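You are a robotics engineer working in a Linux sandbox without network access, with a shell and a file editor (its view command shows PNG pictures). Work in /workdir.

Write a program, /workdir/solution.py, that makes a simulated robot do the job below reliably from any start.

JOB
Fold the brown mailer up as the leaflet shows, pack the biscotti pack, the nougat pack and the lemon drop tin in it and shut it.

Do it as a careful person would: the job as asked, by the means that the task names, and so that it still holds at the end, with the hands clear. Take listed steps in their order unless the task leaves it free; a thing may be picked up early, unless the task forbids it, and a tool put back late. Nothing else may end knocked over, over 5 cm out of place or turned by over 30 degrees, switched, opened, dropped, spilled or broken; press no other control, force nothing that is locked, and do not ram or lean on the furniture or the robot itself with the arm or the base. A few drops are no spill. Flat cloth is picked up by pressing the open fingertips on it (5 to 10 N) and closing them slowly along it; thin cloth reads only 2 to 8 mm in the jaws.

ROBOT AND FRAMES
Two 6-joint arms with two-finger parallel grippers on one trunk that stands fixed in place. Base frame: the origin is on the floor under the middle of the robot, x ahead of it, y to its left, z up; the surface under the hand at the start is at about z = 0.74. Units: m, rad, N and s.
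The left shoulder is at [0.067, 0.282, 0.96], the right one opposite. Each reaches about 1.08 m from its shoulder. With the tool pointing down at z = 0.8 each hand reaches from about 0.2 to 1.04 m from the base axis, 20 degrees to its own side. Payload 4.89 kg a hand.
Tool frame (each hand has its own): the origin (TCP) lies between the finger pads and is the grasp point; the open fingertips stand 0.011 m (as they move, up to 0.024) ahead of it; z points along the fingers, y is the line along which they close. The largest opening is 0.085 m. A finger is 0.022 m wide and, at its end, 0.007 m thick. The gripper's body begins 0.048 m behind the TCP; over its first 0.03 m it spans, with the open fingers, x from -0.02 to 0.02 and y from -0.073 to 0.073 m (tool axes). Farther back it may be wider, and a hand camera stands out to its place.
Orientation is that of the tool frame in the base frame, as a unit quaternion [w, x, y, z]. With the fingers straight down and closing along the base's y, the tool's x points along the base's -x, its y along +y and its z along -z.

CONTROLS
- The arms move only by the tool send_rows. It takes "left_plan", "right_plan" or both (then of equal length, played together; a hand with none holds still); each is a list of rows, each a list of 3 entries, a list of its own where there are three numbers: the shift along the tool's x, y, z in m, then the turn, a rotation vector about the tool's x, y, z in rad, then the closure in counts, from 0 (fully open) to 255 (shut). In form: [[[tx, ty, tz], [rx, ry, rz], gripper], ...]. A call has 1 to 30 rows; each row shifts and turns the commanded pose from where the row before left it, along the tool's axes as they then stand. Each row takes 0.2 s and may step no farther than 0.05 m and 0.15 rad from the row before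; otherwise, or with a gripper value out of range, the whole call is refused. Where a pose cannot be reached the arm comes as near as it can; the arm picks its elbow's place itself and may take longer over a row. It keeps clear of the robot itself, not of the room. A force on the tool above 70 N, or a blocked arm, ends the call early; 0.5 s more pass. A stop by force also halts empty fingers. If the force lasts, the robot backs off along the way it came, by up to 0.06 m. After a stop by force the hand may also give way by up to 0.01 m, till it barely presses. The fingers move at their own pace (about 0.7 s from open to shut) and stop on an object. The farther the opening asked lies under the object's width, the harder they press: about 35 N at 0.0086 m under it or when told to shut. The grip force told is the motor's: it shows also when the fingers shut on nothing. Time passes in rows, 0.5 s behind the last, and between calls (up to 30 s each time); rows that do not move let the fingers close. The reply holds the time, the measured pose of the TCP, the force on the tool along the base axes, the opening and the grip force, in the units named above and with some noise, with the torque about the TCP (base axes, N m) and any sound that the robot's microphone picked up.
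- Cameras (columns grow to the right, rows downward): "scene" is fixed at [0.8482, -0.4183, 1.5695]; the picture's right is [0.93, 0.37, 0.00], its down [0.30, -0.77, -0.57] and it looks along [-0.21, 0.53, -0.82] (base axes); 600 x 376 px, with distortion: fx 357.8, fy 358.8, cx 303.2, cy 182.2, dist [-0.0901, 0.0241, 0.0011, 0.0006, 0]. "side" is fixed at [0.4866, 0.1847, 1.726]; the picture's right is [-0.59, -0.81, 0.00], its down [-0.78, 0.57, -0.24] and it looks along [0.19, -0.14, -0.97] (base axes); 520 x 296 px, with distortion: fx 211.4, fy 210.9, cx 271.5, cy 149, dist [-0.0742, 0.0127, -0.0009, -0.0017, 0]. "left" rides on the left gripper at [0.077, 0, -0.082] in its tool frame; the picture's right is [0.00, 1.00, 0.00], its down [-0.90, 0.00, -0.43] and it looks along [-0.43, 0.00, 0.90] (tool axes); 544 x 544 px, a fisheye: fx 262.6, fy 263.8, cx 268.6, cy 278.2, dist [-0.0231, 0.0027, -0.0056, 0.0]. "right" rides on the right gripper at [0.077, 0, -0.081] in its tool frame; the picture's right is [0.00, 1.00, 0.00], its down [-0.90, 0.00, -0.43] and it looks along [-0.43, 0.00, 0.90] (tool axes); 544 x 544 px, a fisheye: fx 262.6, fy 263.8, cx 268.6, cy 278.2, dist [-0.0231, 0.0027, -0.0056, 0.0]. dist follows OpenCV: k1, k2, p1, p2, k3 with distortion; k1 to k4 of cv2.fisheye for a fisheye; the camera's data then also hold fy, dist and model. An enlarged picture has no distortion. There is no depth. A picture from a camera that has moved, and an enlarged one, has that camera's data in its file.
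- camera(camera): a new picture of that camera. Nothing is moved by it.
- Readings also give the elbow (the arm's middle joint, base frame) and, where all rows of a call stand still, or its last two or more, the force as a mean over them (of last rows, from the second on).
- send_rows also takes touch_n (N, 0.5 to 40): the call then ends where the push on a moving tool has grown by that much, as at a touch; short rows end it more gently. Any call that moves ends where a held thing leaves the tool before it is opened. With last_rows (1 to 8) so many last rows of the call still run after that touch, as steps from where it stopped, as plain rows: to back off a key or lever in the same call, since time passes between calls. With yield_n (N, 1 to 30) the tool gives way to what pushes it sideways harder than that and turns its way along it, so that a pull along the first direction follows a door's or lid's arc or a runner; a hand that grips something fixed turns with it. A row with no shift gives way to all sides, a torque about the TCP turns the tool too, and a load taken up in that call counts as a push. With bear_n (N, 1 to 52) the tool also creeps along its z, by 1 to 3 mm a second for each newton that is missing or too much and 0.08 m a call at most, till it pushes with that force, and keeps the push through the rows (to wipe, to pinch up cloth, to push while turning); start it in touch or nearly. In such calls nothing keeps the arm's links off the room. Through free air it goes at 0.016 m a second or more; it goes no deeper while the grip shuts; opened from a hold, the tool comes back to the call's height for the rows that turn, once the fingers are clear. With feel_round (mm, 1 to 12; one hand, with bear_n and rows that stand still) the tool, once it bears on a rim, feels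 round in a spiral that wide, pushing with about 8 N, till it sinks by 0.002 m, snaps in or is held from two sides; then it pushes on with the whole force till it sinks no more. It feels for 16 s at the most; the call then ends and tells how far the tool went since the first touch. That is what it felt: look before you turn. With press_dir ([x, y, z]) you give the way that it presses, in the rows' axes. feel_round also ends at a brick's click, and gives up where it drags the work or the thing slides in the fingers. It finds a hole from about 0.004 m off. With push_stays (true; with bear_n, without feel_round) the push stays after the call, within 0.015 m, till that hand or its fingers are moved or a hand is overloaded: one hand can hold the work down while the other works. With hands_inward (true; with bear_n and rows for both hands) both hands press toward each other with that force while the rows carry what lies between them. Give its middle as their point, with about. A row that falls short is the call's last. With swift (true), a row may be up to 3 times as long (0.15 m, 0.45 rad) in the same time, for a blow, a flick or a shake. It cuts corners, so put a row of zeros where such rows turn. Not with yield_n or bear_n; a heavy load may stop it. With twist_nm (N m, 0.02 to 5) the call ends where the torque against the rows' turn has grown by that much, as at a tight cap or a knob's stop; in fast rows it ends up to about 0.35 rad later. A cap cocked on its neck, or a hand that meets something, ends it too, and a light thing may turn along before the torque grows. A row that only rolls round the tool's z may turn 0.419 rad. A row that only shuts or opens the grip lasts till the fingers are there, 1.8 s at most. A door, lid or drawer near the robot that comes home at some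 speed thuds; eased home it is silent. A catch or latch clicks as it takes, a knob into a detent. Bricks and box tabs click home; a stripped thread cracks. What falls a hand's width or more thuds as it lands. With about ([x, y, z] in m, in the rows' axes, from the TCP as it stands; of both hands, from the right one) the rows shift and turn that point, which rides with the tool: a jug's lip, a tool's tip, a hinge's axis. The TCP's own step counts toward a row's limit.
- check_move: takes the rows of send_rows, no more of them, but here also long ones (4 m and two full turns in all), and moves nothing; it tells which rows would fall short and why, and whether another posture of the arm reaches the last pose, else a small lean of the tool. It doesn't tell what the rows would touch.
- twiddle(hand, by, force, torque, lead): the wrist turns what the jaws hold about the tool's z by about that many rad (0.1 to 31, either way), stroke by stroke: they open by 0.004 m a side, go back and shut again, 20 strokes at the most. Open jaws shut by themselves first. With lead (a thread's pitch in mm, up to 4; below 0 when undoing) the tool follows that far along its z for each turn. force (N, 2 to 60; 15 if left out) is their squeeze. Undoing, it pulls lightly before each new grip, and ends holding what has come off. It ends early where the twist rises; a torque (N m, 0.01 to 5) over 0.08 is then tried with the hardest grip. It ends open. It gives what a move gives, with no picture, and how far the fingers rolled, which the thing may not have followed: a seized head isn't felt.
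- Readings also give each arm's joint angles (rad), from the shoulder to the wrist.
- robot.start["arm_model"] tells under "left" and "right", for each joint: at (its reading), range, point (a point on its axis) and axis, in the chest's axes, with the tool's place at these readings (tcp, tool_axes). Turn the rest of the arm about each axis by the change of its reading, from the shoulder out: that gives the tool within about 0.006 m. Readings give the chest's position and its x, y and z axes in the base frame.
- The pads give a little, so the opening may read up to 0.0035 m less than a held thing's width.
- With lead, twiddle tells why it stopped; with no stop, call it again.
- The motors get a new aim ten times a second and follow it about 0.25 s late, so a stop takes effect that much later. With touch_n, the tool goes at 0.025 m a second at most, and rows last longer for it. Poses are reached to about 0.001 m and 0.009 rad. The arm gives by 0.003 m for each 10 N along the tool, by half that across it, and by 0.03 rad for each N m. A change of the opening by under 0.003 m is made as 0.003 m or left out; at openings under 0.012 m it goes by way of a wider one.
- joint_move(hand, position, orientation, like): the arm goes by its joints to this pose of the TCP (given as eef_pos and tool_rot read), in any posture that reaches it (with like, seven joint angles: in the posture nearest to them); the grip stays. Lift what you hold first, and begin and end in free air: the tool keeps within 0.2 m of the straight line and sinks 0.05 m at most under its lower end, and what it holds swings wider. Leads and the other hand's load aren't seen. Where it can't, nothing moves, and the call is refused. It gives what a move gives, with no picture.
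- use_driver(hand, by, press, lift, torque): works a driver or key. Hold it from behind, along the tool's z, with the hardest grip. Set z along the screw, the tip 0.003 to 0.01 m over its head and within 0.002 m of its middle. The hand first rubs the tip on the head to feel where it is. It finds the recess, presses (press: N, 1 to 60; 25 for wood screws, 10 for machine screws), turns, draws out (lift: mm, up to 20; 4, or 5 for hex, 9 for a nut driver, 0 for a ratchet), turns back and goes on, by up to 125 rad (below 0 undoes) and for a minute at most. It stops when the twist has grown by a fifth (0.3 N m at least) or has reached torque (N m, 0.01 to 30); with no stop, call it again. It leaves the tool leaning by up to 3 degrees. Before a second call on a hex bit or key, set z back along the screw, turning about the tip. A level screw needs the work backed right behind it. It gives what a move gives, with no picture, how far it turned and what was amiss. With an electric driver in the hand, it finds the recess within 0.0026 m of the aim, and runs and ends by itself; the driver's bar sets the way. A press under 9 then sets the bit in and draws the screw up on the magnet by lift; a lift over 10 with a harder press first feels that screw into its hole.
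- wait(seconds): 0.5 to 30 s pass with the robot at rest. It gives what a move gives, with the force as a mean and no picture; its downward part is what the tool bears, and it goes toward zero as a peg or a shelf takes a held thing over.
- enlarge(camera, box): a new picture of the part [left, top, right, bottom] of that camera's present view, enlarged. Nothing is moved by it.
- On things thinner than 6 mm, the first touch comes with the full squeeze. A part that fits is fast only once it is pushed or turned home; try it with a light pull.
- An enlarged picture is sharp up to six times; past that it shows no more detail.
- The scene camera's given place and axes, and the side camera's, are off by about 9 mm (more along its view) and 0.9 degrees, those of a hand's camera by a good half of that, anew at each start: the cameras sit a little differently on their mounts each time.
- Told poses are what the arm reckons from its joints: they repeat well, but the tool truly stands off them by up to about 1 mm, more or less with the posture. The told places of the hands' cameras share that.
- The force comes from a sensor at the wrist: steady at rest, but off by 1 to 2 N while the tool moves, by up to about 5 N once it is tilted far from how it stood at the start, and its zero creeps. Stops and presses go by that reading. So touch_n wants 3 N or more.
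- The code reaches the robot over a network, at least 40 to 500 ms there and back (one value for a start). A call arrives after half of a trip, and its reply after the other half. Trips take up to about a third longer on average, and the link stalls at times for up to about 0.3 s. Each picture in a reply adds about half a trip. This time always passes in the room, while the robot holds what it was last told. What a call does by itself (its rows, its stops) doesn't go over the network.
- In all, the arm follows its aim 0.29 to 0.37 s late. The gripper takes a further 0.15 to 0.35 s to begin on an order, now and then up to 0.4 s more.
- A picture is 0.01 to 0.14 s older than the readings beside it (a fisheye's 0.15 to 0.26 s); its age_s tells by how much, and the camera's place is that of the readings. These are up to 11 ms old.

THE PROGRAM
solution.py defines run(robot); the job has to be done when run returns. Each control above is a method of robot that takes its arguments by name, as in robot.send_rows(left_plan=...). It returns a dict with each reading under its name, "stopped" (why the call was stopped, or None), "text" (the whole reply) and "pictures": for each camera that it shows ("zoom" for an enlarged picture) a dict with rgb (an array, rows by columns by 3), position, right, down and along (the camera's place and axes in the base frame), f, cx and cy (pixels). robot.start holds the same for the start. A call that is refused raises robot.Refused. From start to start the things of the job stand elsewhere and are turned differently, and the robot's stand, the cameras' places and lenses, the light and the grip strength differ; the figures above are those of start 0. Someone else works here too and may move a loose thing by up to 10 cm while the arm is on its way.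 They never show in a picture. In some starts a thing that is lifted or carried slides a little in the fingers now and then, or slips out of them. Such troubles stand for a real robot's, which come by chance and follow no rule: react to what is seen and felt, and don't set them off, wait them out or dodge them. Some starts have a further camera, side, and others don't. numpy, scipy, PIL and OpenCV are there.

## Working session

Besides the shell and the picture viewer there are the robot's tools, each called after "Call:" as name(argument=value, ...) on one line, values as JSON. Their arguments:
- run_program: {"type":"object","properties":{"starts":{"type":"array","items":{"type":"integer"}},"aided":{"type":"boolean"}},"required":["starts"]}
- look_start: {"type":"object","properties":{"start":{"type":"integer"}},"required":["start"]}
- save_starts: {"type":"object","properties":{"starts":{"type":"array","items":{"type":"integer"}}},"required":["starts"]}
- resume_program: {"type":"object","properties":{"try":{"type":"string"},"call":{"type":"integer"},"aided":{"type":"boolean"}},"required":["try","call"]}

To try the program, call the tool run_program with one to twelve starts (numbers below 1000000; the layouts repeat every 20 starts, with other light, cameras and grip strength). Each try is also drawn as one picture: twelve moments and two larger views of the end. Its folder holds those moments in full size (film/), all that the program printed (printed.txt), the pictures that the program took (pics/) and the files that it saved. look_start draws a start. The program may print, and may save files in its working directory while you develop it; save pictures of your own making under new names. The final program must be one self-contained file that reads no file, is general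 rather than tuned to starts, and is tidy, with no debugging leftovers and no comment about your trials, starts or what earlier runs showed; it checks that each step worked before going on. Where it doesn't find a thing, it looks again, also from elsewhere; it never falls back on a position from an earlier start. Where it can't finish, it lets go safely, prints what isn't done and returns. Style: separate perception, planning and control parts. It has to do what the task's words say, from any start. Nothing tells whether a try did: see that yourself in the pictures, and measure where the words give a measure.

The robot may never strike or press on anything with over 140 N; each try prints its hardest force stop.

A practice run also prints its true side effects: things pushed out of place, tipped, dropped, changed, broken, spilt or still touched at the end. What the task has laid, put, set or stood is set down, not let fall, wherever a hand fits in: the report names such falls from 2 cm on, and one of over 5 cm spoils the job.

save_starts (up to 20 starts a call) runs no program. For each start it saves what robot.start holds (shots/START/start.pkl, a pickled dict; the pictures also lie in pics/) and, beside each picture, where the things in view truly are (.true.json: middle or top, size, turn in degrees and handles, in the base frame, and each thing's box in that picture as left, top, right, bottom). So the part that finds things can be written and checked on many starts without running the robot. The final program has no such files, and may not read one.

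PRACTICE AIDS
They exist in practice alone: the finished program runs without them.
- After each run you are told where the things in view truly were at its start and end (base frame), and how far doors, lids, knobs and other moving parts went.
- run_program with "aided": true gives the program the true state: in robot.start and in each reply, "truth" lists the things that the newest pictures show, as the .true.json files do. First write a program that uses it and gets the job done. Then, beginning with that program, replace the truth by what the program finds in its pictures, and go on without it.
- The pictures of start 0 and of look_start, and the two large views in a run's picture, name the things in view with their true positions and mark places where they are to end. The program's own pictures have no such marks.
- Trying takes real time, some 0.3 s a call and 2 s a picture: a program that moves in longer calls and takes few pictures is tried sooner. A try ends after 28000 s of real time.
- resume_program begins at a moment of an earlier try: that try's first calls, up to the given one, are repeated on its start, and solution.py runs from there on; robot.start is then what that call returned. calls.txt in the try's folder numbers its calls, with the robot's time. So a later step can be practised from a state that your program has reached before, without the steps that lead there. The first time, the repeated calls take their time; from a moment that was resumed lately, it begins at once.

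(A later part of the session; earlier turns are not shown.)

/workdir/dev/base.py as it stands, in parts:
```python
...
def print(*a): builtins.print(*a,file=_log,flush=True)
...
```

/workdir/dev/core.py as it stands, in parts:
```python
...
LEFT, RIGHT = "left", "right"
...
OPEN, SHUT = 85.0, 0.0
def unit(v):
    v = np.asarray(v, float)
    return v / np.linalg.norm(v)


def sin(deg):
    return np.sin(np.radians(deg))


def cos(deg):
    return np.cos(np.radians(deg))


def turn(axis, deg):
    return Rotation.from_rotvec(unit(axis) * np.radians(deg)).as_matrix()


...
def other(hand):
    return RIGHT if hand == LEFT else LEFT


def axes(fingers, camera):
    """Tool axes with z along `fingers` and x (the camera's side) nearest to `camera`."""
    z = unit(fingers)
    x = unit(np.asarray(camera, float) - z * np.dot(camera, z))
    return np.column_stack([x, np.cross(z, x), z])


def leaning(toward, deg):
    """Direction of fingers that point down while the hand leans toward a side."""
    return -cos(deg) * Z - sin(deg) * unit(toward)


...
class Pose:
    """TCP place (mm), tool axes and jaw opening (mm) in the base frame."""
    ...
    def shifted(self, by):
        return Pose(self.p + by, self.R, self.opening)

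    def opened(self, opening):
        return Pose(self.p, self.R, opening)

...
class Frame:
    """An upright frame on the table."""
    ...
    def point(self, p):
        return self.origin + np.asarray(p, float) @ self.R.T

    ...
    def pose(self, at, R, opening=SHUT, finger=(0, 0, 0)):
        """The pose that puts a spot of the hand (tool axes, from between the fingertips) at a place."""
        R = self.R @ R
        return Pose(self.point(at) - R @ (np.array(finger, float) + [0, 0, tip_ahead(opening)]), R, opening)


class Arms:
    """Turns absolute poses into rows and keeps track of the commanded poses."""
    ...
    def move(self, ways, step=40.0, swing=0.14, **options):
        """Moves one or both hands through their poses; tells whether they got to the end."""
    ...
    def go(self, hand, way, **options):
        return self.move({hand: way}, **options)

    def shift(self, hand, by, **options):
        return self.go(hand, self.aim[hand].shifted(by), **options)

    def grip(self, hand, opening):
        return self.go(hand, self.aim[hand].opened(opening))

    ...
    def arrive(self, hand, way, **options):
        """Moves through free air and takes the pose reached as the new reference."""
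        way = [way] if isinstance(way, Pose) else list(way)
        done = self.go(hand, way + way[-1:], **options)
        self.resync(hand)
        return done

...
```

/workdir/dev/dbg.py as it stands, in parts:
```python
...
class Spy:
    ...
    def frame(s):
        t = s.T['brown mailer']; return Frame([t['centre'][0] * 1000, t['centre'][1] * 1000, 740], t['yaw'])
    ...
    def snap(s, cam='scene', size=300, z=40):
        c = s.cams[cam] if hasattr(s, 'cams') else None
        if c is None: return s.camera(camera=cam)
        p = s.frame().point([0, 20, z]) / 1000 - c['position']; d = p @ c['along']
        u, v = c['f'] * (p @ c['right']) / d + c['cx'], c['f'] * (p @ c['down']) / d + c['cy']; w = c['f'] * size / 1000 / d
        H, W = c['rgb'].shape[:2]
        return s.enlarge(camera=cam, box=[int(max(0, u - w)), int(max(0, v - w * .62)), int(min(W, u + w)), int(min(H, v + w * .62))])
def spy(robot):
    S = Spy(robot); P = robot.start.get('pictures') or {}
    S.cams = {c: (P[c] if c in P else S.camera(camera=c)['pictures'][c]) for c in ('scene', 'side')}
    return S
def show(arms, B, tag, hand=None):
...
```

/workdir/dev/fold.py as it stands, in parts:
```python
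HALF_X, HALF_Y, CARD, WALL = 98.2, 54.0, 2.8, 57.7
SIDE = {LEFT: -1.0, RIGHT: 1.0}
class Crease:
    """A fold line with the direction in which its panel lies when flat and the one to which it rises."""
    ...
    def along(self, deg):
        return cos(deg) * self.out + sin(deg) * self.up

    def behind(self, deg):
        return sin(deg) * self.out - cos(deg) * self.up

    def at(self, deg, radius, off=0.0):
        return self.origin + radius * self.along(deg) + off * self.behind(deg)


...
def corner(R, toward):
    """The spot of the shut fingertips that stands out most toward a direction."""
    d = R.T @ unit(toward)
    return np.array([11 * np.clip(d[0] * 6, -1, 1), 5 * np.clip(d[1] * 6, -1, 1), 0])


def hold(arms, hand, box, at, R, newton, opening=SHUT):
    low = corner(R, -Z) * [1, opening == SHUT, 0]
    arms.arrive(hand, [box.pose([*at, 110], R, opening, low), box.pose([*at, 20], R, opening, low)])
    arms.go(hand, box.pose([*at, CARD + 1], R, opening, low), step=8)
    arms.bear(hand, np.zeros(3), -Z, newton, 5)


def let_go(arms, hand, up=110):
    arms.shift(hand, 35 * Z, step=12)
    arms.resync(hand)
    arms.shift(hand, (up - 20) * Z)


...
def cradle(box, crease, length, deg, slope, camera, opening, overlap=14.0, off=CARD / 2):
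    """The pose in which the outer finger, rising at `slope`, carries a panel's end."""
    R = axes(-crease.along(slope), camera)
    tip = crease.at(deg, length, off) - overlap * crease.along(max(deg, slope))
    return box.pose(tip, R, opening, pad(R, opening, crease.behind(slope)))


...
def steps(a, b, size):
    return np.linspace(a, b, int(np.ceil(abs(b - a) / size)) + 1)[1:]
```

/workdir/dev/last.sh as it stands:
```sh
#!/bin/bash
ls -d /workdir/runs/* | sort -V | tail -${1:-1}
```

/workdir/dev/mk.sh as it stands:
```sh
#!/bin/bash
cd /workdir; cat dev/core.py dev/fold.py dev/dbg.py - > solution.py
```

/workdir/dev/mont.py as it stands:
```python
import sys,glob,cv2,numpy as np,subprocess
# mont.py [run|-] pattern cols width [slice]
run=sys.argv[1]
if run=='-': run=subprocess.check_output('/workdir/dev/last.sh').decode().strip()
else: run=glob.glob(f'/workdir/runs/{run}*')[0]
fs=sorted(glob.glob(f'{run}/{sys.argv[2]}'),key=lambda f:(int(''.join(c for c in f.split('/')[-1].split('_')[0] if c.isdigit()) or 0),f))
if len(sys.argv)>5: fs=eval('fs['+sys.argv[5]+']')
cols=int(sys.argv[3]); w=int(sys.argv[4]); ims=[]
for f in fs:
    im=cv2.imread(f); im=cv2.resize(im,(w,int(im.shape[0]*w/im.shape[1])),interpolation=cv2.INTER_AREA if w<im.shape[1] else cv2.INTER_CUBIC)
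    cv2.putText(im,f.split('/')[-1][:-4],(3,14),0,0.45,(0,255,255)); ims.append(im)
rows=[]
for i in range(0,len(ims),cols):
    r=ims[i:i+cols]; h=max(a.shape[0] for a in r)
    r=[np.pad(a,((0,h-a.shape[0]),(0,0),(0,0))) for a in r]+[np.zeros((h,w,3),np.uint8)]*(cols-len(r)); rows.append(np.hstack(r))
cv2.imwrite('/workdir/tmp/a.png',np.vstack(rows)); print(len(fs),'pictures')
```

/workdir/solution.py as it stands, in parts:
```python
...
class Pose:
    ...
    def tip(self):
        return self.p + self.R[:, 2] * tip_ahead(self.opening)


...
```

```bash
cd /workdir
cat >> dev/fold.py <<'E'


def swung(box, crease, pose, deg):
    """The pose turned about a fold line."""
    Q, centre = turn(box.R @ np.cross(crease.out, crease.up), deg), box.point(crease.origin)
    return Pose(centre + Q @ (pose.p - centre), Q @ pose.R, pose.opening)


FRONT = Crease([0, -HALF_Y, CARD / 2], -Y)
BACK = Crease([0, HALF_Y, CARD / 2], Y)


def front_grip(box, hand, deg=90, x=25, opening=SHUT, lean=0):
    s = SIDE[hand]
    R = axes(-cos(lean) * FRONT.along(deg) - sin(lean) * s * X, s * X)
    return box.pose(FRONT.at(deg, 36) + s * x * X, R).opened(opening)


def under_wing(box, hand, deg, overlap):
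    s = SIDE[hand]
    d, b = leaning(s * X, 45), BACK.behind(deg)
    y = -s * unit(b - d * (b @ d))
    R = np.column_stack([np.cross(y, d), y, d])
    return box.pose(BACK.at(deg, 122, CARD / 2) + s * 136 * X + overlap * d, R, OPEN, [0, -s * OPEN / 2, 0])
E
dev/mk.sh <<'E'
def run(robot):
    S = spy(robot); A = Arms(S); B = S.frame(); A.aim[RIGHT].opening = 0
    A.grip(RIGHT, 30); F = Frame([575, -60, 740], -90); B = S.frame()
    A.go(RIGHT, front_grip(B, RIGHT, 80, 25, 30), step=5); A.grip(RIGHT, 0)
    A.go(RIGHT, front_grip(F, RIGHT, 90), step=10); show(A, F, 'carried', RIGHT); B = F
    g = A.aim[RIGHT]
    low = under_wing(B, LEFT, 10.5, 20)
    A.move({RIGHT: [g.shifted(B.R @ [0, 5, 55]), g.shifted(B.R @ [0, 19, 110])], LEFT: low.shifted(B.R @ [-40, 0, 70])}, step=20)
    A.arrive(LEFT, low.shifted(B.R @ [-40, 0, 0])); show(A, B, 'before', LEFT)
    A.go(LEFT, low, step=10); show(A, B, 'under', LEFT); S.snap()
    A.go(RIGHT, [g.shifted(B.R @ [0, 5, 55]), g], step=15); show(A, B, 'down', LEFT)
    A.go(RIGHT, front_grip(B, RIGHT, 78), step=10); A.grip(RIGHT, 30); A.shift(RIGHT, 60 * Z); show(A, B, 'released', LEFT)
    hold(A, RIGHT, B, (0, -10), axes(leaning([1, -0.6, 0], 20), [0, -1, 0]), 30); show(A, B, 'held', RIGHT); S.snap()
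    for a, b in ((10.5, 30), (30, 60), (60, 90)):
        A.go(LEFT, [under_wing(B, LEFT, d, np.interp(d, [10, 90], [20, 30])) for d in steps(a, b, 5)]); show(A, B, f'to{b}', LEFT)
    S.snap()
    A.shift(LEFT, B.R @ [0, 41, 0], step=15); A.grip(LEFT, 0); show(A, B, f'pinch', LEFT)
    let_go(A, RIGHT); A.go(RIGHT, B.pose([250, -50, 200], axes(-Z, -Y))); show(A, B, f'alone', LEFT)
    g = A.aim[LEFT]
    for a, b in ((0, 30), (30, 45), (45, 55)):
        A.go(LEFT, [swung(B, BACK, g, d) for d in steps(a, b, 6)]); show(A, B, f'to{b + 90}', LEFT)
    S.snap()
    A.go(LEFT, [swung(B, BACK, g, d) for d in steps(55, -15, 6)]); A.grip(LEFT, 50); A.shift(LEFT, -70 * A.aim[LEFT].R[:, 2]); show(A, B, f'free', LEFT)
    S.snap()
E
```

```text
(no output)
```

Call:
resume_program(try="runs/015_start18", call=48, aided=true)

```text
start 18: the program ran to its end; ended at 158 s after 35 calls; force stops 0; side effects: none; picture: runs/017_start18/film.png
truly, at the start (base frame, m): brown mailer middle [0.635, -0.072, 0.741], turned -94.0 degrees; biscotti pack middle [0.548, 0.277, 0.751], turned -170.0 degrees; brown mailer inside top [0.639, -0.072, 0.743], turned -94.0 degrees; nougat pack middle [0.763, 0.211, 0.749], turned 21.0 degrees; lemon drop tin middle [0.506, -0.341, 0.75], turned -153.0 degrees; brown mailer left inner wall middle [0.648, 0.119, 0.741], turned to 0.0 degrees (shut 90.0, open 0.0); brown mailer left wall top middle [0.646, 0.088, 0.741], turned to 0.0 degrees (shut 90.0, open 0.0); brown mailer right front ear middle [0.545, -0.185, 0.741], turned to -0.0 degrees (shut 90.0, open 0.0); brown mailer left front ear middle [0.561, 0.052, 0.741], turned to -0.0 degrees (shut 90.0, open 0.0); brown mailer left outer wall middle [0.643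, 0.055, 0.741], turned to -0.0 degrees (shut 90.0, open 0.0); brown mailer right outer wall middle [0.626, -0.199, 0.741], turned to -0.0 degrees (shut 90.0, open 0.0); brown mailer right wall top middle [0.624, -0.231, 0.741], turned to 0.0 degrees (shut 90.0, open 0.0); brown mailer front wall middle [0.552, -0.066, 0.741], turned to 0.0 degrees (shut 90.0, open 0.0); brown mailer right inner wall middle [0.622, -0.263, 0.741], turned to 0.0 degrees (shut 90.0, open 0.0); brown mailer left back ear middle [0.724, 0.041, 0.741], turned to 0.0 degrees (shut 90.0, open 0.0); brown mailer right back ear middle [0.708, -0.196, 0.741], turned to 0.0 degrees (shut 90.0, open 0.0)
truly, at the end (base frame, m): brown mailer middle [0.574, -0.061, 0.742], turned -91.0 degrees; biscotti pack middle [0.548, 0.277, 0.751], turned -170.0 degrees; brown mailer inside top [0.578, -0.061, 0.744], turned -91.0 degrees; nougat pack middle [0.763, 0.211, 0.749], turned 21.0 degrees; lemon drop tin middle [0.506, -0.341, 0.75], turned -153.0 degrees; brown mailer left back ear middle [0.658, 0.056, 0.742], turned to 0.1 degrees (shut 90.0, open 0.0); brown mailer left lid wing middle [0.741, 0.043, 0.75], turned to 21.8 degrees (shut 90.0, open 0.0); brown mailer left inner wall middle [0.577, 0.131, 0.743], turned to -0.0 degrees (shut 90.0, open 0.0); brown mailer left wall top middle [0.577, 0.099, 0.743], turned to 0.0 degrees (shut 90.0, open 0.0); brown mailer left outer wall middle [0.576, 0.066, 0.743], turned to 0.7 degrees (shut 90.0, open 0.0); brown mailer left front ear middle [0.518, 0.058, 0.771], turned to -1.3 degrees (shut 90.0, open 0.0); brown mailer right inner wall middle [0.571, -0.253, 0.744], turned to 0.0 degrees (shut 90.0, open 0.0); brown mailer back wall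 middle [0.657, -0.062, 0.741], turned to 0.9 degrees (shut 90.0, open 0.0); brown mailer right front ear middle [0.514, -0.179, 0.771], turned to -1.3 degrees (shut 90.0, open 0.0); brown mailer right wall top middle [0.572, -0.221, 0.743], turned to -0.0 degrees (shut 90.0, open 0.0); brown mailer lid middle [0.739, -0.063, 0.742], turned to 0.4 degrees (shut 90.0, open 0.0)
truly, parts that move: brown mailer left inner wall turns from 90 (shut) to 0 (open) degrees: 0 at the start, 0 to 0 on the way, -0 at the end; brown mailer left wall top turns from 90 (shut) to 0 (open) degrees: 0 at the start, 0 to 0 on the way, 0 at the end; brown mailer right front ear turns from 90 (shut) to 0 (open) degrees: -0 at the start, -1.3 to -0 on the way, -1.3 at the end; brown mailer left front ear turns from 90 (shut) to 0 (open) degrees: -0 at the start, -1.3 to -0 on the way, -1.3 at the end; brown mailer left outer wall turns from 90 (shut) to 0 (open) degrees: -0 at the start, -0 to 0.9 on the way, 0.7 at the end; brown mailer right outer wall turns from 90 (shut) to 0 (open) degrees: -0 at the start, -0 to 1.1 on the way, 0.8 at the end; brown mailer right wall top turns from 90 (shut) to 0 (open) degrees: 0 at the start, 0 to 0 on the way, -0 at the end; brown mailer front wall turns from 90 (shut) to 0 (open) degrees: 0 at the start, 0 to 93.9 on the way, 81.1 at the end
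```

```bash
cd /workdir; cat $(dev/last.sh)/log.txt; python3 dev/mont.py - 'pics/*zoom.png' 3 500 -5:
```

```text
  6 carried    R[ 26.  -53.3  30.4] w3 F[0.3 1.  2.6] LF[-0.2  0.   0.1] box[0. 1.] 0 | f=89
  8 before     L[-132.7  163.2   36.4] w85 F[ 0.1 -0.7  0.5] RF[-0.4 -0.1 -1. ] box[-1. 16.] 0 tilt20 | f=70
  9 under      L[-92.7 163.4  36.9] w85 F[-0.2 -0.6  0.2] RF[-0.6  0.1 -1.4] box[-1. 16.] 0 tilt20 | f=70
 11 down       L[-93.  163.4  37. ] w85 F[-0.9 -1.2 -0.4] RF[0.2 0.4 0.6] box[0. 2.] 0 tilt4 | f=94 LlidW=3
 14 released   L[-92.9 163.4  37. ] w85 F[-0.5 -0.6  0. ] RF[-0.9 -0.5 -0.7] box[-0. -1.] 0 tilt3 | f=81 LlidW=3
 17 held       R[-4.2  1.8  3.8] w0 F[ 4.  -4.4 28.8] LF[-0.6  0.  -0.8] box[ 1. -1.] -1 | b=5 f=81 LlidW=7 lid=3
 19 to30       L[-96.9 133.2  68.9] w85 F[-0.1  0.5 -1.5] RF[ 3.9 -4.5 28.5] box[ 1. -1.] -1 | b=13 f=81 LlidW=30 lid=8
 20 to60       L[-106.    76.7   99.9] w85 F[ 0.2 -0.3  0. ] RF[ 3.9 -4.2 28.4] box[ 1. -1.] -1 | f=81 LlidW=22
 21 to90       L[-114.5   12.5  103.2] w85 F[ 0.1 -0.7  0.4] RF[ 3.8 -3.9 28.4] box[ 1. -1.] -1 | f=81
 24 pinch      L[-105.2   53.7   94. ] w0 F[ 0.1 -1.   0. ] RF[ 3.7 -3.9 28.7] box[ 1. -1.] -1 | f=81 LlidW=22
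 27 alone      L[-105.4   54.3   93.5] w0 F[ 0.4 -0.8  0.2] RF[-0.6  0.3 -0.4] box[ 1. -1.] -1 tilt1 | f=81 LlidW=22
 28 to120      L[-105.8    8.6   81.2] w0 F[ 0.5 -0.9  0.3] RF[-0.7  0.3 -0.4] box[ 1. -1.] -1 tilt1 | f=81 LlidW=22
 29 to135      L[-105.5  -10.7   67.1] w0 F[ 0.3 -1.4  0.5] RF[-0.5  0.2 -0.4] box[ 1. -1.] -1 tilt1 | f=81 LlidW=22
 30 to145      L[-105.6  -21.2   54.3] w0 F[ 0.3 -1.4  0.8] RF[-0.7  0.1 -0.6] box[ 1. -1.] -1 tilt1 | f=81 LlidW=22
 34 free       L[-157.2   91.   140.9] w50 F[-0.  -0.9  0.2] RF[-0.8  0.5 -0.4] box[ 1. -1.] -1 tilt1 | LlidW=22
5 pictures
```

View /workdir/tmp/a.png

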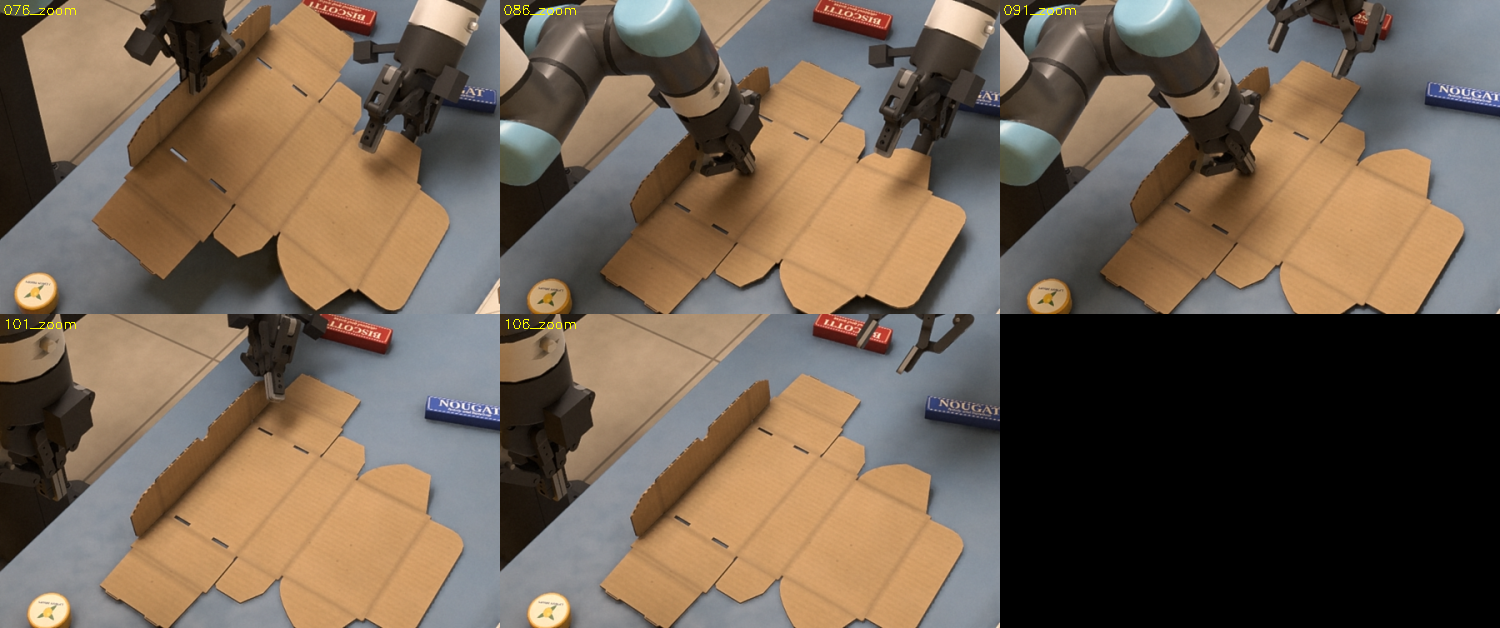

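```bash
cd /workdir
python3 - <<'E'
s=open('/workdir/dev/fold.py').read()
s=s.replace('def under_wing(box, hand, deg, overlap):','def under_wing(box, hand, deg, x):').replace('BACK.at(deg, 122, CARD / 2) + s * 136 * X + overlap * d','BACK.at(deg, 116, CARD / 2) + s * x * X')
open('/workdir/dev/fold.py','w').write(s)
s=open('/workdir/solution.py').read()
s=s[s.index('def run('):]
s=s.replace('under_wing(B, LEFT, 10.5, 20)','under_wing(B, LEFT, 3.5, 118)').replace('(10.5, 30)','(3.5, 15), (15, 30)').replace('np.interp(d, [10, 90], [20, 30])','np.interp(d, [3.5, 15], [118, 95])').replace("front_grip(B, RIGHT, 78)","front_grip(B, RIGHT, 86)").replace('steps(55, -15, 6)','steps(55, -3, 6)')
open('/workdir/tmp/run.py','w').write(s)
E
dev/mk.sh < tmp/run.py
```

```text
(no output)
```

Call:
resume_program(try="runs/015_start18", call=48, aided=true)

```text
start 18: the program ran to its end; ended at 159 s after 36 calls; force stops 0; side effects: none; picture: runs/018_start18/film.png
truly, at the start (base frame, m): brown mailer middle [0.635, -0.072, 0.741], turned -94.0 degrees; biscotti pack middle [0.548, 0.277, 0.751], turned -170.0 degrees; brown mailer inside top [0.639, -0.072, 0.743], turned -94.0 degrees; nougat pack middle [0.763, 0.211, 0.749], turned 21.0 degrees; lemon drop tin middle [0.506, -0.341, 0.75], turned -153.0 degrees; brown mailer left inner wall middle [0.648, 0.119, 0.741], turned to 0.0 degrees (shut 90.0, open 0.0); brown mailer left wall top middle [0.646, 0.088, 0.741], turned to 0.0 degrees (shut 90.0, open 0.0); brown mailer right front ear middle [0.545, -0.185, 0.741], turned to -0.0 degrees (shut 90.0, open 0.0); brown mailer left front ear middle [0.561, 0.052, 0.741], turned to -0.0 degrees (shut 90.0, open 0.0); brown mailer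 left outer wall middle [0.643, 0.055, 0.741], turned to -0.0 degrees (shut 90.0, open 0.0); brown mailer right outer wall middle [0.626, -0.199, 0.741], turned to -0.0 degrees (shut 90.0, open 0.0); brown mailer right wall top middle [0.624, -0.231, 0.741], turned to 0.0 degrees (shut 90.0, open 0.0); brown mailer front wall middle [0.552, -0.066, 0.741], turned to 0.0 degrees (shut 90.0, open 0.0); brown mailer right inner wall middle [0.622, -0.263, 0.741], turned to 0.0 degrees (shut 90.0, open 0.0); brown mailer left back ear middle [0.724, 0.041, 0.741], turned to 0.0 degrees (shut 90.0, open 0.0); brown mailer right back ear middle [0.708, -0.196, 0.741], turned to 0.0 degrees (shut 90.0, open 0.0)
truly, at the end (base frame, m): brown mailer middle [0.578, -0.062, 0.756], turned -91.0 degrees; biscotti pack middle [0.548, 0.277, 0.751], turned -170.0 degrees; brown mailer inside top [0.582, -0.062, 0.756], turned -91.0 degrees; nougat pack middle [0.763, 0.211, 0.749], turned 21.0 degrees; lemon drop tin middle [0.506, -0.341, 0.75], turned -153.0 degrees; brown mailer left front ear middle [0.53, 0.058, 0.797], turned to -1.3 degrees (shut 90.0, open 0.0); brown mailer left wall top middle [0.581, 0.098, 0.756], turned to 0.0 degrees (shut 90.0, open 0.0); brown mailer left outer wall middle [0.58, 0.066, 0.756], turned to 0.2 degrees (shut 90.0, open 0.0); brown mailer left inner wall middle [0.582, 0.13, 0.756], turned to -0.0 degrees (shut 90.0, open 0.0); brown mailer left back ear middle [0.66, 0.055, 0.742], turned to 0.1 degrees (shut 90.0, open 0.0); brown mailer left lid wing middle [0.743, 0.038, 0.756], turned to 41.4 degrees (shut 90.0, open 0.0); brown mailer right front ear middle [0.525, -0.179, 0.797], turned to -1.3 degrees (shut 90.0, open 0.0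); brown mailer right inner wall middle [0.574, -0.253, 0.757], turned to 0.0 degrees (shut 90.0, open 0.0); brown mailer front wall middle [0.528, -0.061, 0.798], turned to 80.4 degrees (shut 90.0, open 0.0); brown mailer right wall top middle [0.575, -0.221, 0.756], turned to 0.0 degrees (shut 90.0, open 0.0); brown mailer back wall middle [0.659, -0.063, 0.742], turned to 15.5 degrees (shut 90.0, open 0.0)
truly, parts that move: brown mailer left inner wall turns from 90 (shut) to 0 (open) degrees: 0 at the start, 0 to 0 on the way, -0 at the end; brown mailer left wall top turns from 90 (shut) to 0 (open) degrees: 0 at the start, 0 to 0 on the way, 0 at the end; brown mailer right front ear turns from 90 (shut) to 0 (open) degrees: -0 at the start, -1.3 to -0 on the way, -1.3 at the end; brown mailer left front ear turns from 90 (shut) to 0 (open) degrees: -0 at the start, -1.3 to -0 on the way, -1.3 at the end; brown mailer left outer wall turns from 90 (shut) to 0 (open) degrees: -0 at the start, -0 to 0.2 on the way, 0.2 at the end; brown mailer right outer wall turns from 90 (shut) to 0 (open) degrees: -0 at the start, -0 to 1.2 on the way, 0.7 at the end; brown mailer right wall top turns from 90 (shut) to 0 (open) degrees: 0 at the start, 0 to 0 on the way, 0 at the end; brown mailer front wall turns from 90 (shut) to 0 (open) degrees: 0 at the start, 0 to 94.5 on the way, 80.4 at the end
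```

```bash
cd /workdir; cat $(dev/last.sh)/log.txt | tail -n +5; python3 dev/mont.py - 'pics/*zoom.png' 3 450 -3:
```

```text
 14 released   L[-87.1 166.4  37.1] w85 F[-0.3 -0.7  0. ] RF[-0.9  0.  -0.6] box[ 1. -0.] -1 tilt4 | f=81 LlidW=3
 17 held       R[-4.3  1.3  3.8] w0 F[ 1.9 -5.7 28.7] LF[-0.4 -0.1 -1. ] box[ 1. -0.] -1 | b=6 f=81 LlidW=10 lid=2
 19 to15       L[-67.4 151.5  58.9] w85 F[-3.4  0.2 -0.8] RF[ 2.4 -4.7 28.4] box[1. 1.] -1 | b=5 f=81 LlidW=61 lid=3
 20 to30       L[-71.6 128.1  81.2] w85 F[-2.2 -1.  -2.9] RF[ 2.4 -4.6 28.3] box[1. 1.] -1 | b=16 f=81 LlidW=70 lid=7
 21 to60       L[-83.8  74.3 113.1] w85 F[-2.5  0.9 -1.8] RF[ 2.9 -4.9 28.8] box[1. 1.] -1 | b=44 f=81 LlidW=79 lid=9
 22 to90       L[-94.2  12.6 118. ] w85 F[-0.2 -0.6  0.3] RF[ 2.7 -4.9 28.5] box[1. 1.] -1 | b=15 f=81
 25 pinch      L[-85.4  53.6 108.6] w0 F[ 0.2 -0.7  0.1] RF[ 2.7 -4.6 28.4] box[1. 1.] -1 | b=15 f=81 LlidW=42
 28 alone      L[-85.3  54.  108.1] w0 F[-0.2 -0.8  0.4] RF[-1.   0.7 -0.2] box[1. 3.] -1 tilt15 | b=15 f=81 LlidW=42
 29 to120      L[-85.4   1.1  94.3] w0 F[ 0.5 -1.2  0.6] RF[-1.3  0.3 -0.3] box[1. 3.] -1 tilt15 | b=15 f=81 LlidW=42
 30 to135      L[-85.2 -21.2  77.7] w0 F[ 0.1 -1.1  0.5] RF[-1.1  0.5 -0.3] box[1. 2.] -1 tilt13 | b=15 f=81 LlidW=42
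 31 to145      L[-85.9 -34.   62.6] w0 F[ 0.1 -1.3  0.4] RF[-1.3  0.5 -0.2] box[1. 1.] -1 tilt3 | b=15 f=80 LlidW=42
 35 free       L[-137.2   62.1  160.6] w50 F[-0.1 -0.5  0. ] RF[-1.   0.3 -0.4] box[2. 3.] -1 tilt15 | b=16 f=80 LlidW=41
3 pictures
```

View /workdir/tmp/a.png

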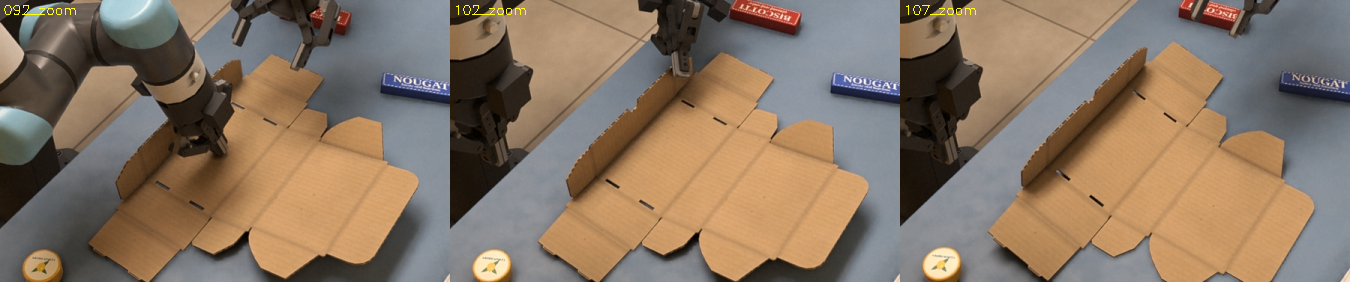

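```bash
cd /workdir
python3 - <<'E'
s=open('/workdir/dev/fold.py').read()
s=s.replace('def under_wing(box, hand, deg, x):','def under_lid(box, hand, deg, x, r):').replace('BACK.at(deg, 116, CARD / 2)','BACK.at(deg, r, CARD / 2)').replace("+ s * x * X, R, OPEN,","+ s * x * X + (87 - x) * b * (d @ b) / abs(d[0]), R, OPEN,")
open('/workdir/dev/fold.py','w').write(s)
s=open('/workdir/tmp/run.py').read()
s=s.replace('under_wing(B, LEFT, 3.5, 118)','under_lid(B, LEFT, 7.5, 72, 169)').replace('(3.5, 15), (15, 30)','(7.5, 15), (15, 30)').replace('under_wing(B, LEFT, d, np.interp(d, [3.5, 15], [118, 95]))','under_lid(B, LEFT, d, np.interp(d, [7.5, 90], [72, 62]), np.interp(d, [7.5, 90], [169, 148]))')
open('/workdir/tmp/run.py','w').write(s)
E
dev/mk.sh < tmp/run.py; python3 - <<'E'
import os; os.chdir('/workdir/tmp'); exec(open('/workdir/solution.py').read())
B=Frame([0,0,0],0)
for d,x,r in ((7.5,72,169),(30,70,163),(60,66,156),(90,62,148)):
    p=under_lid(B,LEFT,d,x,r); print(p.tip()+p.R[:,1]*42.5, p.R[:,0])
E
```

```text
[-72.  223.7   7.3] [-0.1 -1.  -0.1]
[-70.  203.2  68.9] [-0.4 -0.8 -0.4]
[-66.  142.3 130.5] [-0.7 -0.4 -0.7]
[-62.   55.4 149.4] [-0.7 -0.  -0.7]
```

Call:
resume_program(try="runs/015_start18", call=48, aided=true)

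```text
start 18: the program ran to its end; ended at 160 s after 36 calls; force stops 0; side effects: none; picture: runs/019_start18/film.png
truly, at the start (base frame, m): brown mailer middle [0.635, -0.072, 0.741], turned -94.0 degrees; biscotti pack middle [0.548, 0.277, 0.751], turned -170.0 degrees; brown mailer inside top [0.639, -0.072, 0.743], turned -94.0 degrees; nougat pack middle [0.763, 0.211, 0.749], turned 21.0 degrees; lemon drop tin middle [0.506, -0.341, 0.75], turned -153.0 degrees; brown mailer left inner wall middle [0.648, 0.119, 0.741], turned to 0.0 degrees (shut 90.0, open 0.0); brown mailer left wall top middle [0.646, 0.088, 0.741], turned to 0.0 degrees (shut 90.0, open 0.0); brown mailer right front ear middle [0.545, -0.185, 0.741], turned to -0.0 degrees (shut 90.0, open 0.0); brown mailer left front ear middle [0.561, 0.052, 0.741], turned to -0.0 degrees (shut 90.0, open 0.0); brown mailer left outer wall middle [0.643, 0.055, 0.741], turned to -0.0 degrees (shut 90.0, open 0.0); brown mailer right outer wall middle [0.626, -0.199, 0.741], turned to -0.0 degrees (shut 90.0, open 0.0); brown mailer right wall top middle [0.624, -0.231, 0.741], turned to 0.0 degrees (shut 90.0, open 0.0); brown mailer front wall middle [0.552, -0.066, 0.741], turned to 0.0 degrees (shut 90.0, open 0.0); brown mailer right inner wall middle [0.622, -0.263, 0.741], turned to 0.0 degrees (shut 90.0, open 0.0); brown mailer left back ear middle [0.724, 0.041, 0.741], turned to 0.0 degrees (shut 90.0, open 0.0); brown mailer right back ear middle [0.708, -0.196, 0.741], turned to 0.0 degrees (shut 90.0, open 0.0)
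truly, at the end (base frame, m): brown mailer middle [0.574, -0.061, 0.741], turned -88.0 degrees; biscotti pack middle [0.548, 0.277, 0.751], turned -170.0 degrees; brown mailer inside top [0.578, -0.061, 0.743], turned -88.0 degrees; nougat pack middle [0.763, 0.211, 0.749], turned 21.0 degrees; lemon drop tin middle [0.506, -0.341, 0.75], turned -153.0 degrees; brown mailer left lid wing middle [0.663, 0.051, 0.845], turned to 0.0 degrees (shut 90.0, open 0.0); brown mailer tuck flap middle [0.696, -0.056, 0.917], turned to -0.6 degrees (shut 90.0, open 0.0); brown mailer lid middle [0.668, -0.057, 0.845], turned to 0.0 degrees (shut 90.0, open 0.0); brown mailer left back ear middle [0.634, 0.06, 0.767], turned to -1.1 degrees (shut 90.0, open 0.0); brown mailer back wall middle [0.639, -0.058, 0.769], turned to 69.0 degrees (shut 90.0, open 0.0); brown mailer left outer wall middle [0.569, 0.066, 0.742], turned to 0.0 degrees (shut 90.0, open 0.0); brown mailer left front ear middle [0.51, 0.055, 0.769], turned to -1.3 degrees (shut 90.0, open 0.0); brown mailer left wall top middle [0.568, 0.099, 0.742], turned to 0.0 degrees (shut 90.0, open 0.0); brown mailer left inner wall middle [0.566, 0.13, 0.742], turned to -0.0 degrees (shut 90.0, open 0.0); brown mailer right front ear middle [0.52, -0.182, 0.769], turned to -1.3 degrees (shut 90.0, open 0.0); brown mailer right inner wall middle [0.582, -0.253, 0.742], turned to 0.0 degrees (shut 90.0, open 0.0)
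truly, parts that move: brown mailer left inner wall turns from 90 (shut) to 0 (open) degrees: 0 at the start, 0 to 0 on the way, -0 at the end; brown mailer left wall top turns from 90 (shut) to 0 (open) degrees: 0 at the start, 0 to 0 on the way, 0 at the end; brown mailer right front ear turns from 90 (shut) to 0 (open) degrees: -0 at the start, -1.3 to -0 on the way, -1.3 at the end; brown mailer left front ear turns from 90 (shut) to 0 (open) degrees: -0 at the start, -1.3 to -0 on the way, -1.3 at the end; brown mailer left outer wall turns from 90 (shut) to 0 (open) degrees: -0 at the start, -0 to 0.3 on the way, 0 at the end; brown mailer right outer wall turns from 90 (shut) to 0 (open) degrees: -0 at the start, -0 to 0.7 on the way, 0.4 at the end; brown mailer right wall top turns from 90 (shut) to 0 (open) degrees: 0 at the start, 0 to 0 on the way, -0 at the end; brown mailer front wall turns from 90 (shut) to 0 (open) degrees: 0 at the start, 0 to 92.4 on the way, 80.6 at the end
```

```bash
cd /workdir; cat $(dev/last.sh)/log.txt | tail -n +3; python3 dev/mont.py - 'pics/*zoom.png' 3 450 -3:
```

```text
  9 under      L[-43.1 216.1  37.2] w85 F[-2.2  0.2 -0.4] RF[ 1.2 -1.2 -0.4] box[ 1. 16.] -1 tilt20 | f=70
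 11 down       L[-42.3 215.9  36.8] w85 F[-0.6 -1.2 -0.3] RF[-0.2  0.4  1. ] box[0. 1.] -1 tilt3 | f=92
 14 released   L[-42.3 216.1  36.9] w85 F[-0.1 -0.5  0. ] RF[-0.3  0.1 -0.5] box[0. 0.] -1 tilt3 | f=81
 17 held       R[-4.3  1.1  4.1] w0 F[ 2.2 -6.  28.8] LF[-0.7 -0.3 -0.1] box[ 1. -0.] -1 | b=4 f=81 lid=3
 19 to15       L[-43.  204.4  57.1] w85 F[-1.5  0.2 -1.1] RF[ 2.2 -6.1 28.6] box[ 1. -0.] -1 | b=9 f=81 lid=6
 20 to30       L[-47.6 177.5  93. ] w85 F[-4.8  2.5 -0.4] RF[ 2.1 -5.  27.9] box[ 1. -0.] -1 | b=20 f=81 lid=12
 21 to60       L[-54.6 102.8 143.4] w85 F[-2.1  1.1 -0.3] RF[ 4.3 -5.3 31.3] box[1. 1.] -1 | b=52 f=81 lid=12
 22 to90       L[-61.4  13.1 151.1] w85 F[-0.3  0.7  1. ] RF[ 4.1 -5.  30.6] box[1. 1.] -1 | b=85 f=81 lid=9
 25 pinch      L[-52.4  54.4 141.7] w4 F[-0.2  1.9  1.4] RF[ 4.1 -5.1 31. ] box[1. 1.] -1 | b=89 f=81 lid=2
 28 alone      L[-52.5  54.3 141.4] w3 F[0.5 0.5 3.3] RF[-0.5 -0.4 -0.3] box[ 3. -6.] 0 | b=84 f=81 lid=6
 29 to120      L[-52.9 -16.1 126.4] w3 F[-1.8 -3.2  9.1] RF[-0.7 -0.4 -0.2] box[ 2. -5.] 0 | b=112 f=81 lid=8
 30 to135      L[-52.  -44.8 102.3] w3 F[-1.5 -2.6  5.5] RF[-0.7 -0.4 -0.2] box[ 2. -0.] 0 | b=132 f=81 lid=3
 31 to145      L[-52.4 -59.9  85.4] w3 F[-1.8 -1.5  8. ] RF[-0.8 -0.3  0. ] box[ 2. -0.] 0 | b=138 f=81 LbE=-3 lid=9
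 35 free       L[-104.2   63.6  192. ] w50 F[-0.1 -0.5 -0.5] RF[-1.   0.2 -0.3] box[ 1. -1.] 2 | b=69
3 pictures
```

View /workdir/tmp/a.png

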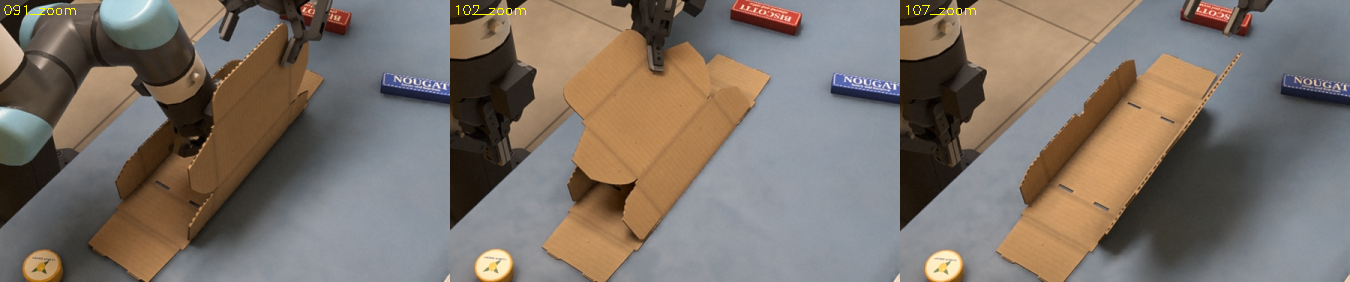

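```bash
cd /workdir
cat >> dev/fold.py <<'E'


def push_ear(arms, hand, box, wall, deg, to=140):
    s = SIDE[hand]
    ear = Crease(wall.at(deg, 30) + s * 94.8 * X, s * X, -wall.behind(deg))
    def at(a, off=CARD / 2):
        up = wall.along(deg + (95 - deg) * np.clip(a / 90, 0, 1))
        R = axes(-cos(42) * up - sin(42) * s * X, s * X)
        return box.pose(ear.at(a, 34, off), R, SHUT, corner(R, -ear.behind(a)))
    start = at(0, 16)
    arms.go(hand, [start.shifted(-70 * start.R[:, 2] + 50 * Z), start.shifted(-45 * start.R[:, 2]), start], step=25)
    for a, b in ((0, 90), (90, to)):
        arms.go(hand, [at(e) for e in steps(a, b, 10)]); show(arms, box, f'ear{b}', hand)
    arms.go(hand, [at(e) for e in steps(to, 70, 14)] + [at(70, 25).shifted(20 * Z), at(70, 40).shifted(70 * Z)])
    show(arms, box, f'earfree', hand)


def grip_front(arms, hand, box, deg, x=50, lean=18):
    g = front_grip(box, hand, deg, x, 40, lean)
    arms.arrive(hand, [g.shifted(-110 * g.R[:, 2]), g.shifted(-40 * g.R[:, 2])])
    arms.go(hand, g, step=15); arms.grip(hand, SHUT)
    arms.go(hand, front_grip(box, hand, 90, x, SHUT, lean).shifted(0.3 * Z), step=5)


def free_front(arms, hand):
    arms.grip(hand, 40); arms.shift(hand, -110 * arms.aim[hand].R[:, 2])


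def side_crease(hand):
    return Crease([SIDE[hand] * HALF_X, 0, CARD / 2], SIDE[hand] * X)


def raise_side(arms, hand, box, to=104):
    side, L, holder = side_crease(hand), 121.3, other(hand)
    at = lambda d: cradle(box, side, L, d, np.clip(d + 25, 50, 90), -Y, 45, np.interp(d, [8, 40], [17, 22]))
    low, g = at(8.5), arms.aim[holder]
    out = box.R @ side.out
    arms.move({holder: g.shifted(box.R @ [0, 6, 38]), hand: low.shifted(35 * out + 70 * Z)}, step=25)
    arms.arrive(hand, low.shifted(35 * out)); arms.go(hand, low, step=10); show(arms, box, 'under', hand)
    arms.go(holder, g, step=12); show(arms, box, 'down', hand)
    for a, b in ((8.5, 35), (35, 70), (70, 90), (90, to)):
        arms.go(hand, [at(d) for d in steps(a, b, 5)]); show(arms, box, f'side{b}', hand)
    arms.go(hand, [at(d) for d in steps(to, 55, 10)] + [at(55).shifted(20 * out), at(55).shifted(20 * out + 50 * Z)]); show(arms, box, f'sidefree', hand)


def roll(arms, hand, box):
    s, R = SIDE[hand], axes(-Z, -Y)
    at = lambda x, z, w: box.pose([s * (x + w / 2), 0, z], R, w)
    arms.arrive(hand, [at(215, 130, 52), at(215, 68, 52)])
    arms.go(hand, [at(165, 85, 52), at(110, 98, 52)], step=12); show(arms, box, 'up', hand)
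    arms.go(hand, [at(103 + 38 * cos(a), 62 + 38 * sin(a), 52) for a in steps(90, 174, 10)], step=12); show(arms, box, 'over', hand)
    arms.robot.snap()
    arms.go(hand, at(63, 50, 52), step=5); show(arms, box, 'B', hand)
    arms.go(hand, [at(65, 50, 43), at(67, 50, 34)], step=4); show(arms, box, 'C', hand)
    arms.go(hand, at(67, 18, 34), step=5); show(arms, box, 'D', hand)
    arms.robot.snap()
    for w in (26, 19, 13):
        arms.go(hand, at(100.5 - w, 18, w), step=2); show(arms, box, f'w{w}', hand)
    arms.go(hand, at(94.7, 18, 0)); arms.grip(hand, 0); show(arms, box, 'shut', hand)
    arms.grip(hand, 24); arms.shift(hand, 100 * Z); show(arms, box, 'free', hand)
    arms.robot.snap()
E
dev/mk.sh <<'E'
def run(robot):
    S = spy(robot); A = Arms(S); B = S.frame()
    A.go(LEFT, B.pose([-200, -20, 220], axes(-Z, -X)))
    grip_front(A, LEFT, B, 82); B = S.frame(); show(A, B, 'grip', LEFT)
    push_ear(A, RIGHT, B, FRONT, 90)
    push_ear(A, RIGHT, B, BACK, 69); S.snap()
    raise_side(A, RIGHT, B)
    roll(A, RIGHT, B)
E
```

```text
(no output)
```

Call:
resume_program(try="runs/019_start18", call=84, aided=true)

```text
start 18: the program ran to its end; ended at 229 s after 41 calls; force stops 0; side effects: treat box front is still touched; picture: runs/020_start18/film.png
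truly, at the start (base frame, m): brown mailer middle [0.635, -0.072, 0.741], turned -94.0 degrees; biscotti pack middle [0.548, 0.277, 0.751], turned -170.0 degrees; brown mailer inside top [0.639, -0.072, 0.743], turned -94.0 degrees; nougat pack middle [0.763, 0.211, 0.749], turned 21.0 degrees; lemon drop tin middle [0.506, -0.341, 0.75], turned -153.0 degrees; brown mailer left inner wall middle [0.648, 0.119, 0.741], turned to 0.0 degrees (shut 90.0, open 0.0); brown mailer left wall top middle [0.646, 0.088, 0.741], turned to 0.0 degrees (shut 90.0, open 0.0); brown mailer right front ear middle [0.545, -0.185, 0.741], turned to -0.0 degrees (shut 90.0, open 0.0); brown mailer left front ear middle [0.561, 0.052, 0.741], turned to -0.0 degrees (shut 90.0, open 0.0); brown mailer left outer wall middle [0.643, 0.055, 0.741], turned to -0.0 degrees (shut 90.0, open 0.0); brown mailer right outer wall middle [0.626, -0.199, 0.741], turned to -0.0 degrees (shut 90.0, open 0.0); brown mailer right wall top middle [0.624, -0.231, 0.741], turned to 0.0 degrees (shut 90.0, open 0.0); brown mailer front wall middle [0.552, -0.066, 0.741], turned to 0.0 degrees (shut 90.0, open 0.0); brown mailer right inner wall middle [0.622, -0.263, 0.741], turned to 0.0 degrees (shut 90.0, open 0.0); brown mailer left back ear middle [0.724, 0.041, 0.741], turned to 0.0 degrees (shut 90.0, open 0.0); brown mailer right back ear middle [0.708, -0.196, 0.741], turned to 0.0 degrees (shut 90.0, open 0.0)
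truly, at the end (base frame, m): brown mailer middle [0.574, -0.062, 0.742], turned -88.0 degrees; biscotti pack middle [0.548, 0.277, 0.751], turned -170.0 degrees; brown mailer inside top [0.578, -0.061, 0.744], turned -88.0 degrees; nougat pack middle [0.763, 0.211, 0.749], turned 21.0 degrees; lemon drop tin middle [0.506, -0.341, 0.75], turned -153.0 degrees; brown mailer front wall middle [0.52, -0.063, 0.771], turned to 89.2 degrees (shut 90.0, open 0.0); brown mailer left front ear middle [0.515, 0.055, 0.77], turned to -1.2 degrees (shut 90.0, open 0.0); brown mailer left outer wall middle [0.57, 0.066, 0.742], turned to 0.7 degrees (shut 90.0, open 0.0); brown mailer right lid wing middle [0.681, -0.166, 0.841], turned to 1.3 degrees (shut 90.0, open 0.0); brown mailer right front ear middle [0.545, -0.168, 0.77], turned to 64.5 degrees (shut 90.0, open 0.0); brown mailer right back ear middle [0.625, -0.166, 0.776], turned to 61.4 degrees (shut 90.0, open 0.0); brown mailer left wall top middle [0.568, 0.098, 0.743], turned to 0.0 degrees (shut 90.0, open 0.0); brown mailer back wall middle [0.641, -0.059, 0.768], turned to 63.9 degrees (shut 90.0, open 0.0); brown mailer left back ear middle [0.637, 0.059, 0.766], turned to -1.1 degrees (shut 90.0, open 0.0); brown mailer right outer wall middle [0.578, -0.189, 0.743], turned to 2.3 degrees (shut 90.0, open 0.0); brown mailer lid middle [0.678, -0.058, 0.84], turned to -0.0 degrees (shut 90.0, open 0.0)
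truly, parts that move: brown mailer left inner wall turns from 90 (shut) to 0 (open) degrees: 0 at the start, 0 to 0 on the way, -0 at the end; brown mailer left wall top turns from 90 (shut) to 0 (open) degrees: 0 at the start, 0 to 0 on the way, 0 at the end; brown mailer right front ear turns from 90 (shut) to 0 (open) degrees: -0 at the start, -1.3 to 139.1 on the way, 64.5 at the end; brown mailer left front ear turns from 90 (shut) to 0 (open) degrees: -0 at the start, -1.3 to -0 on the way, -1.2 at the end; brown mailer left outer wall turns from 90 (shut) to 0 (open) degrees: -0 at the start, -0 to 0.7 on the way, 0.7 at the end; brown mailer right outer wall turns from 90 (shut) to 0 (open) degrees: -0 at the start, -0 to 15.6 on the way, 2.3 at the end; brown mailer right wall top turns from 90 (shut) to 0 (open) degrees: 0 at the start, 0 to 23.7 on the way, 23.7 at the end; brown mailer front wall turns from 90 (shut) to 0 (open) degrees: 0 at the start, 0 to 92.4 on the way, 89.2 at the end
```

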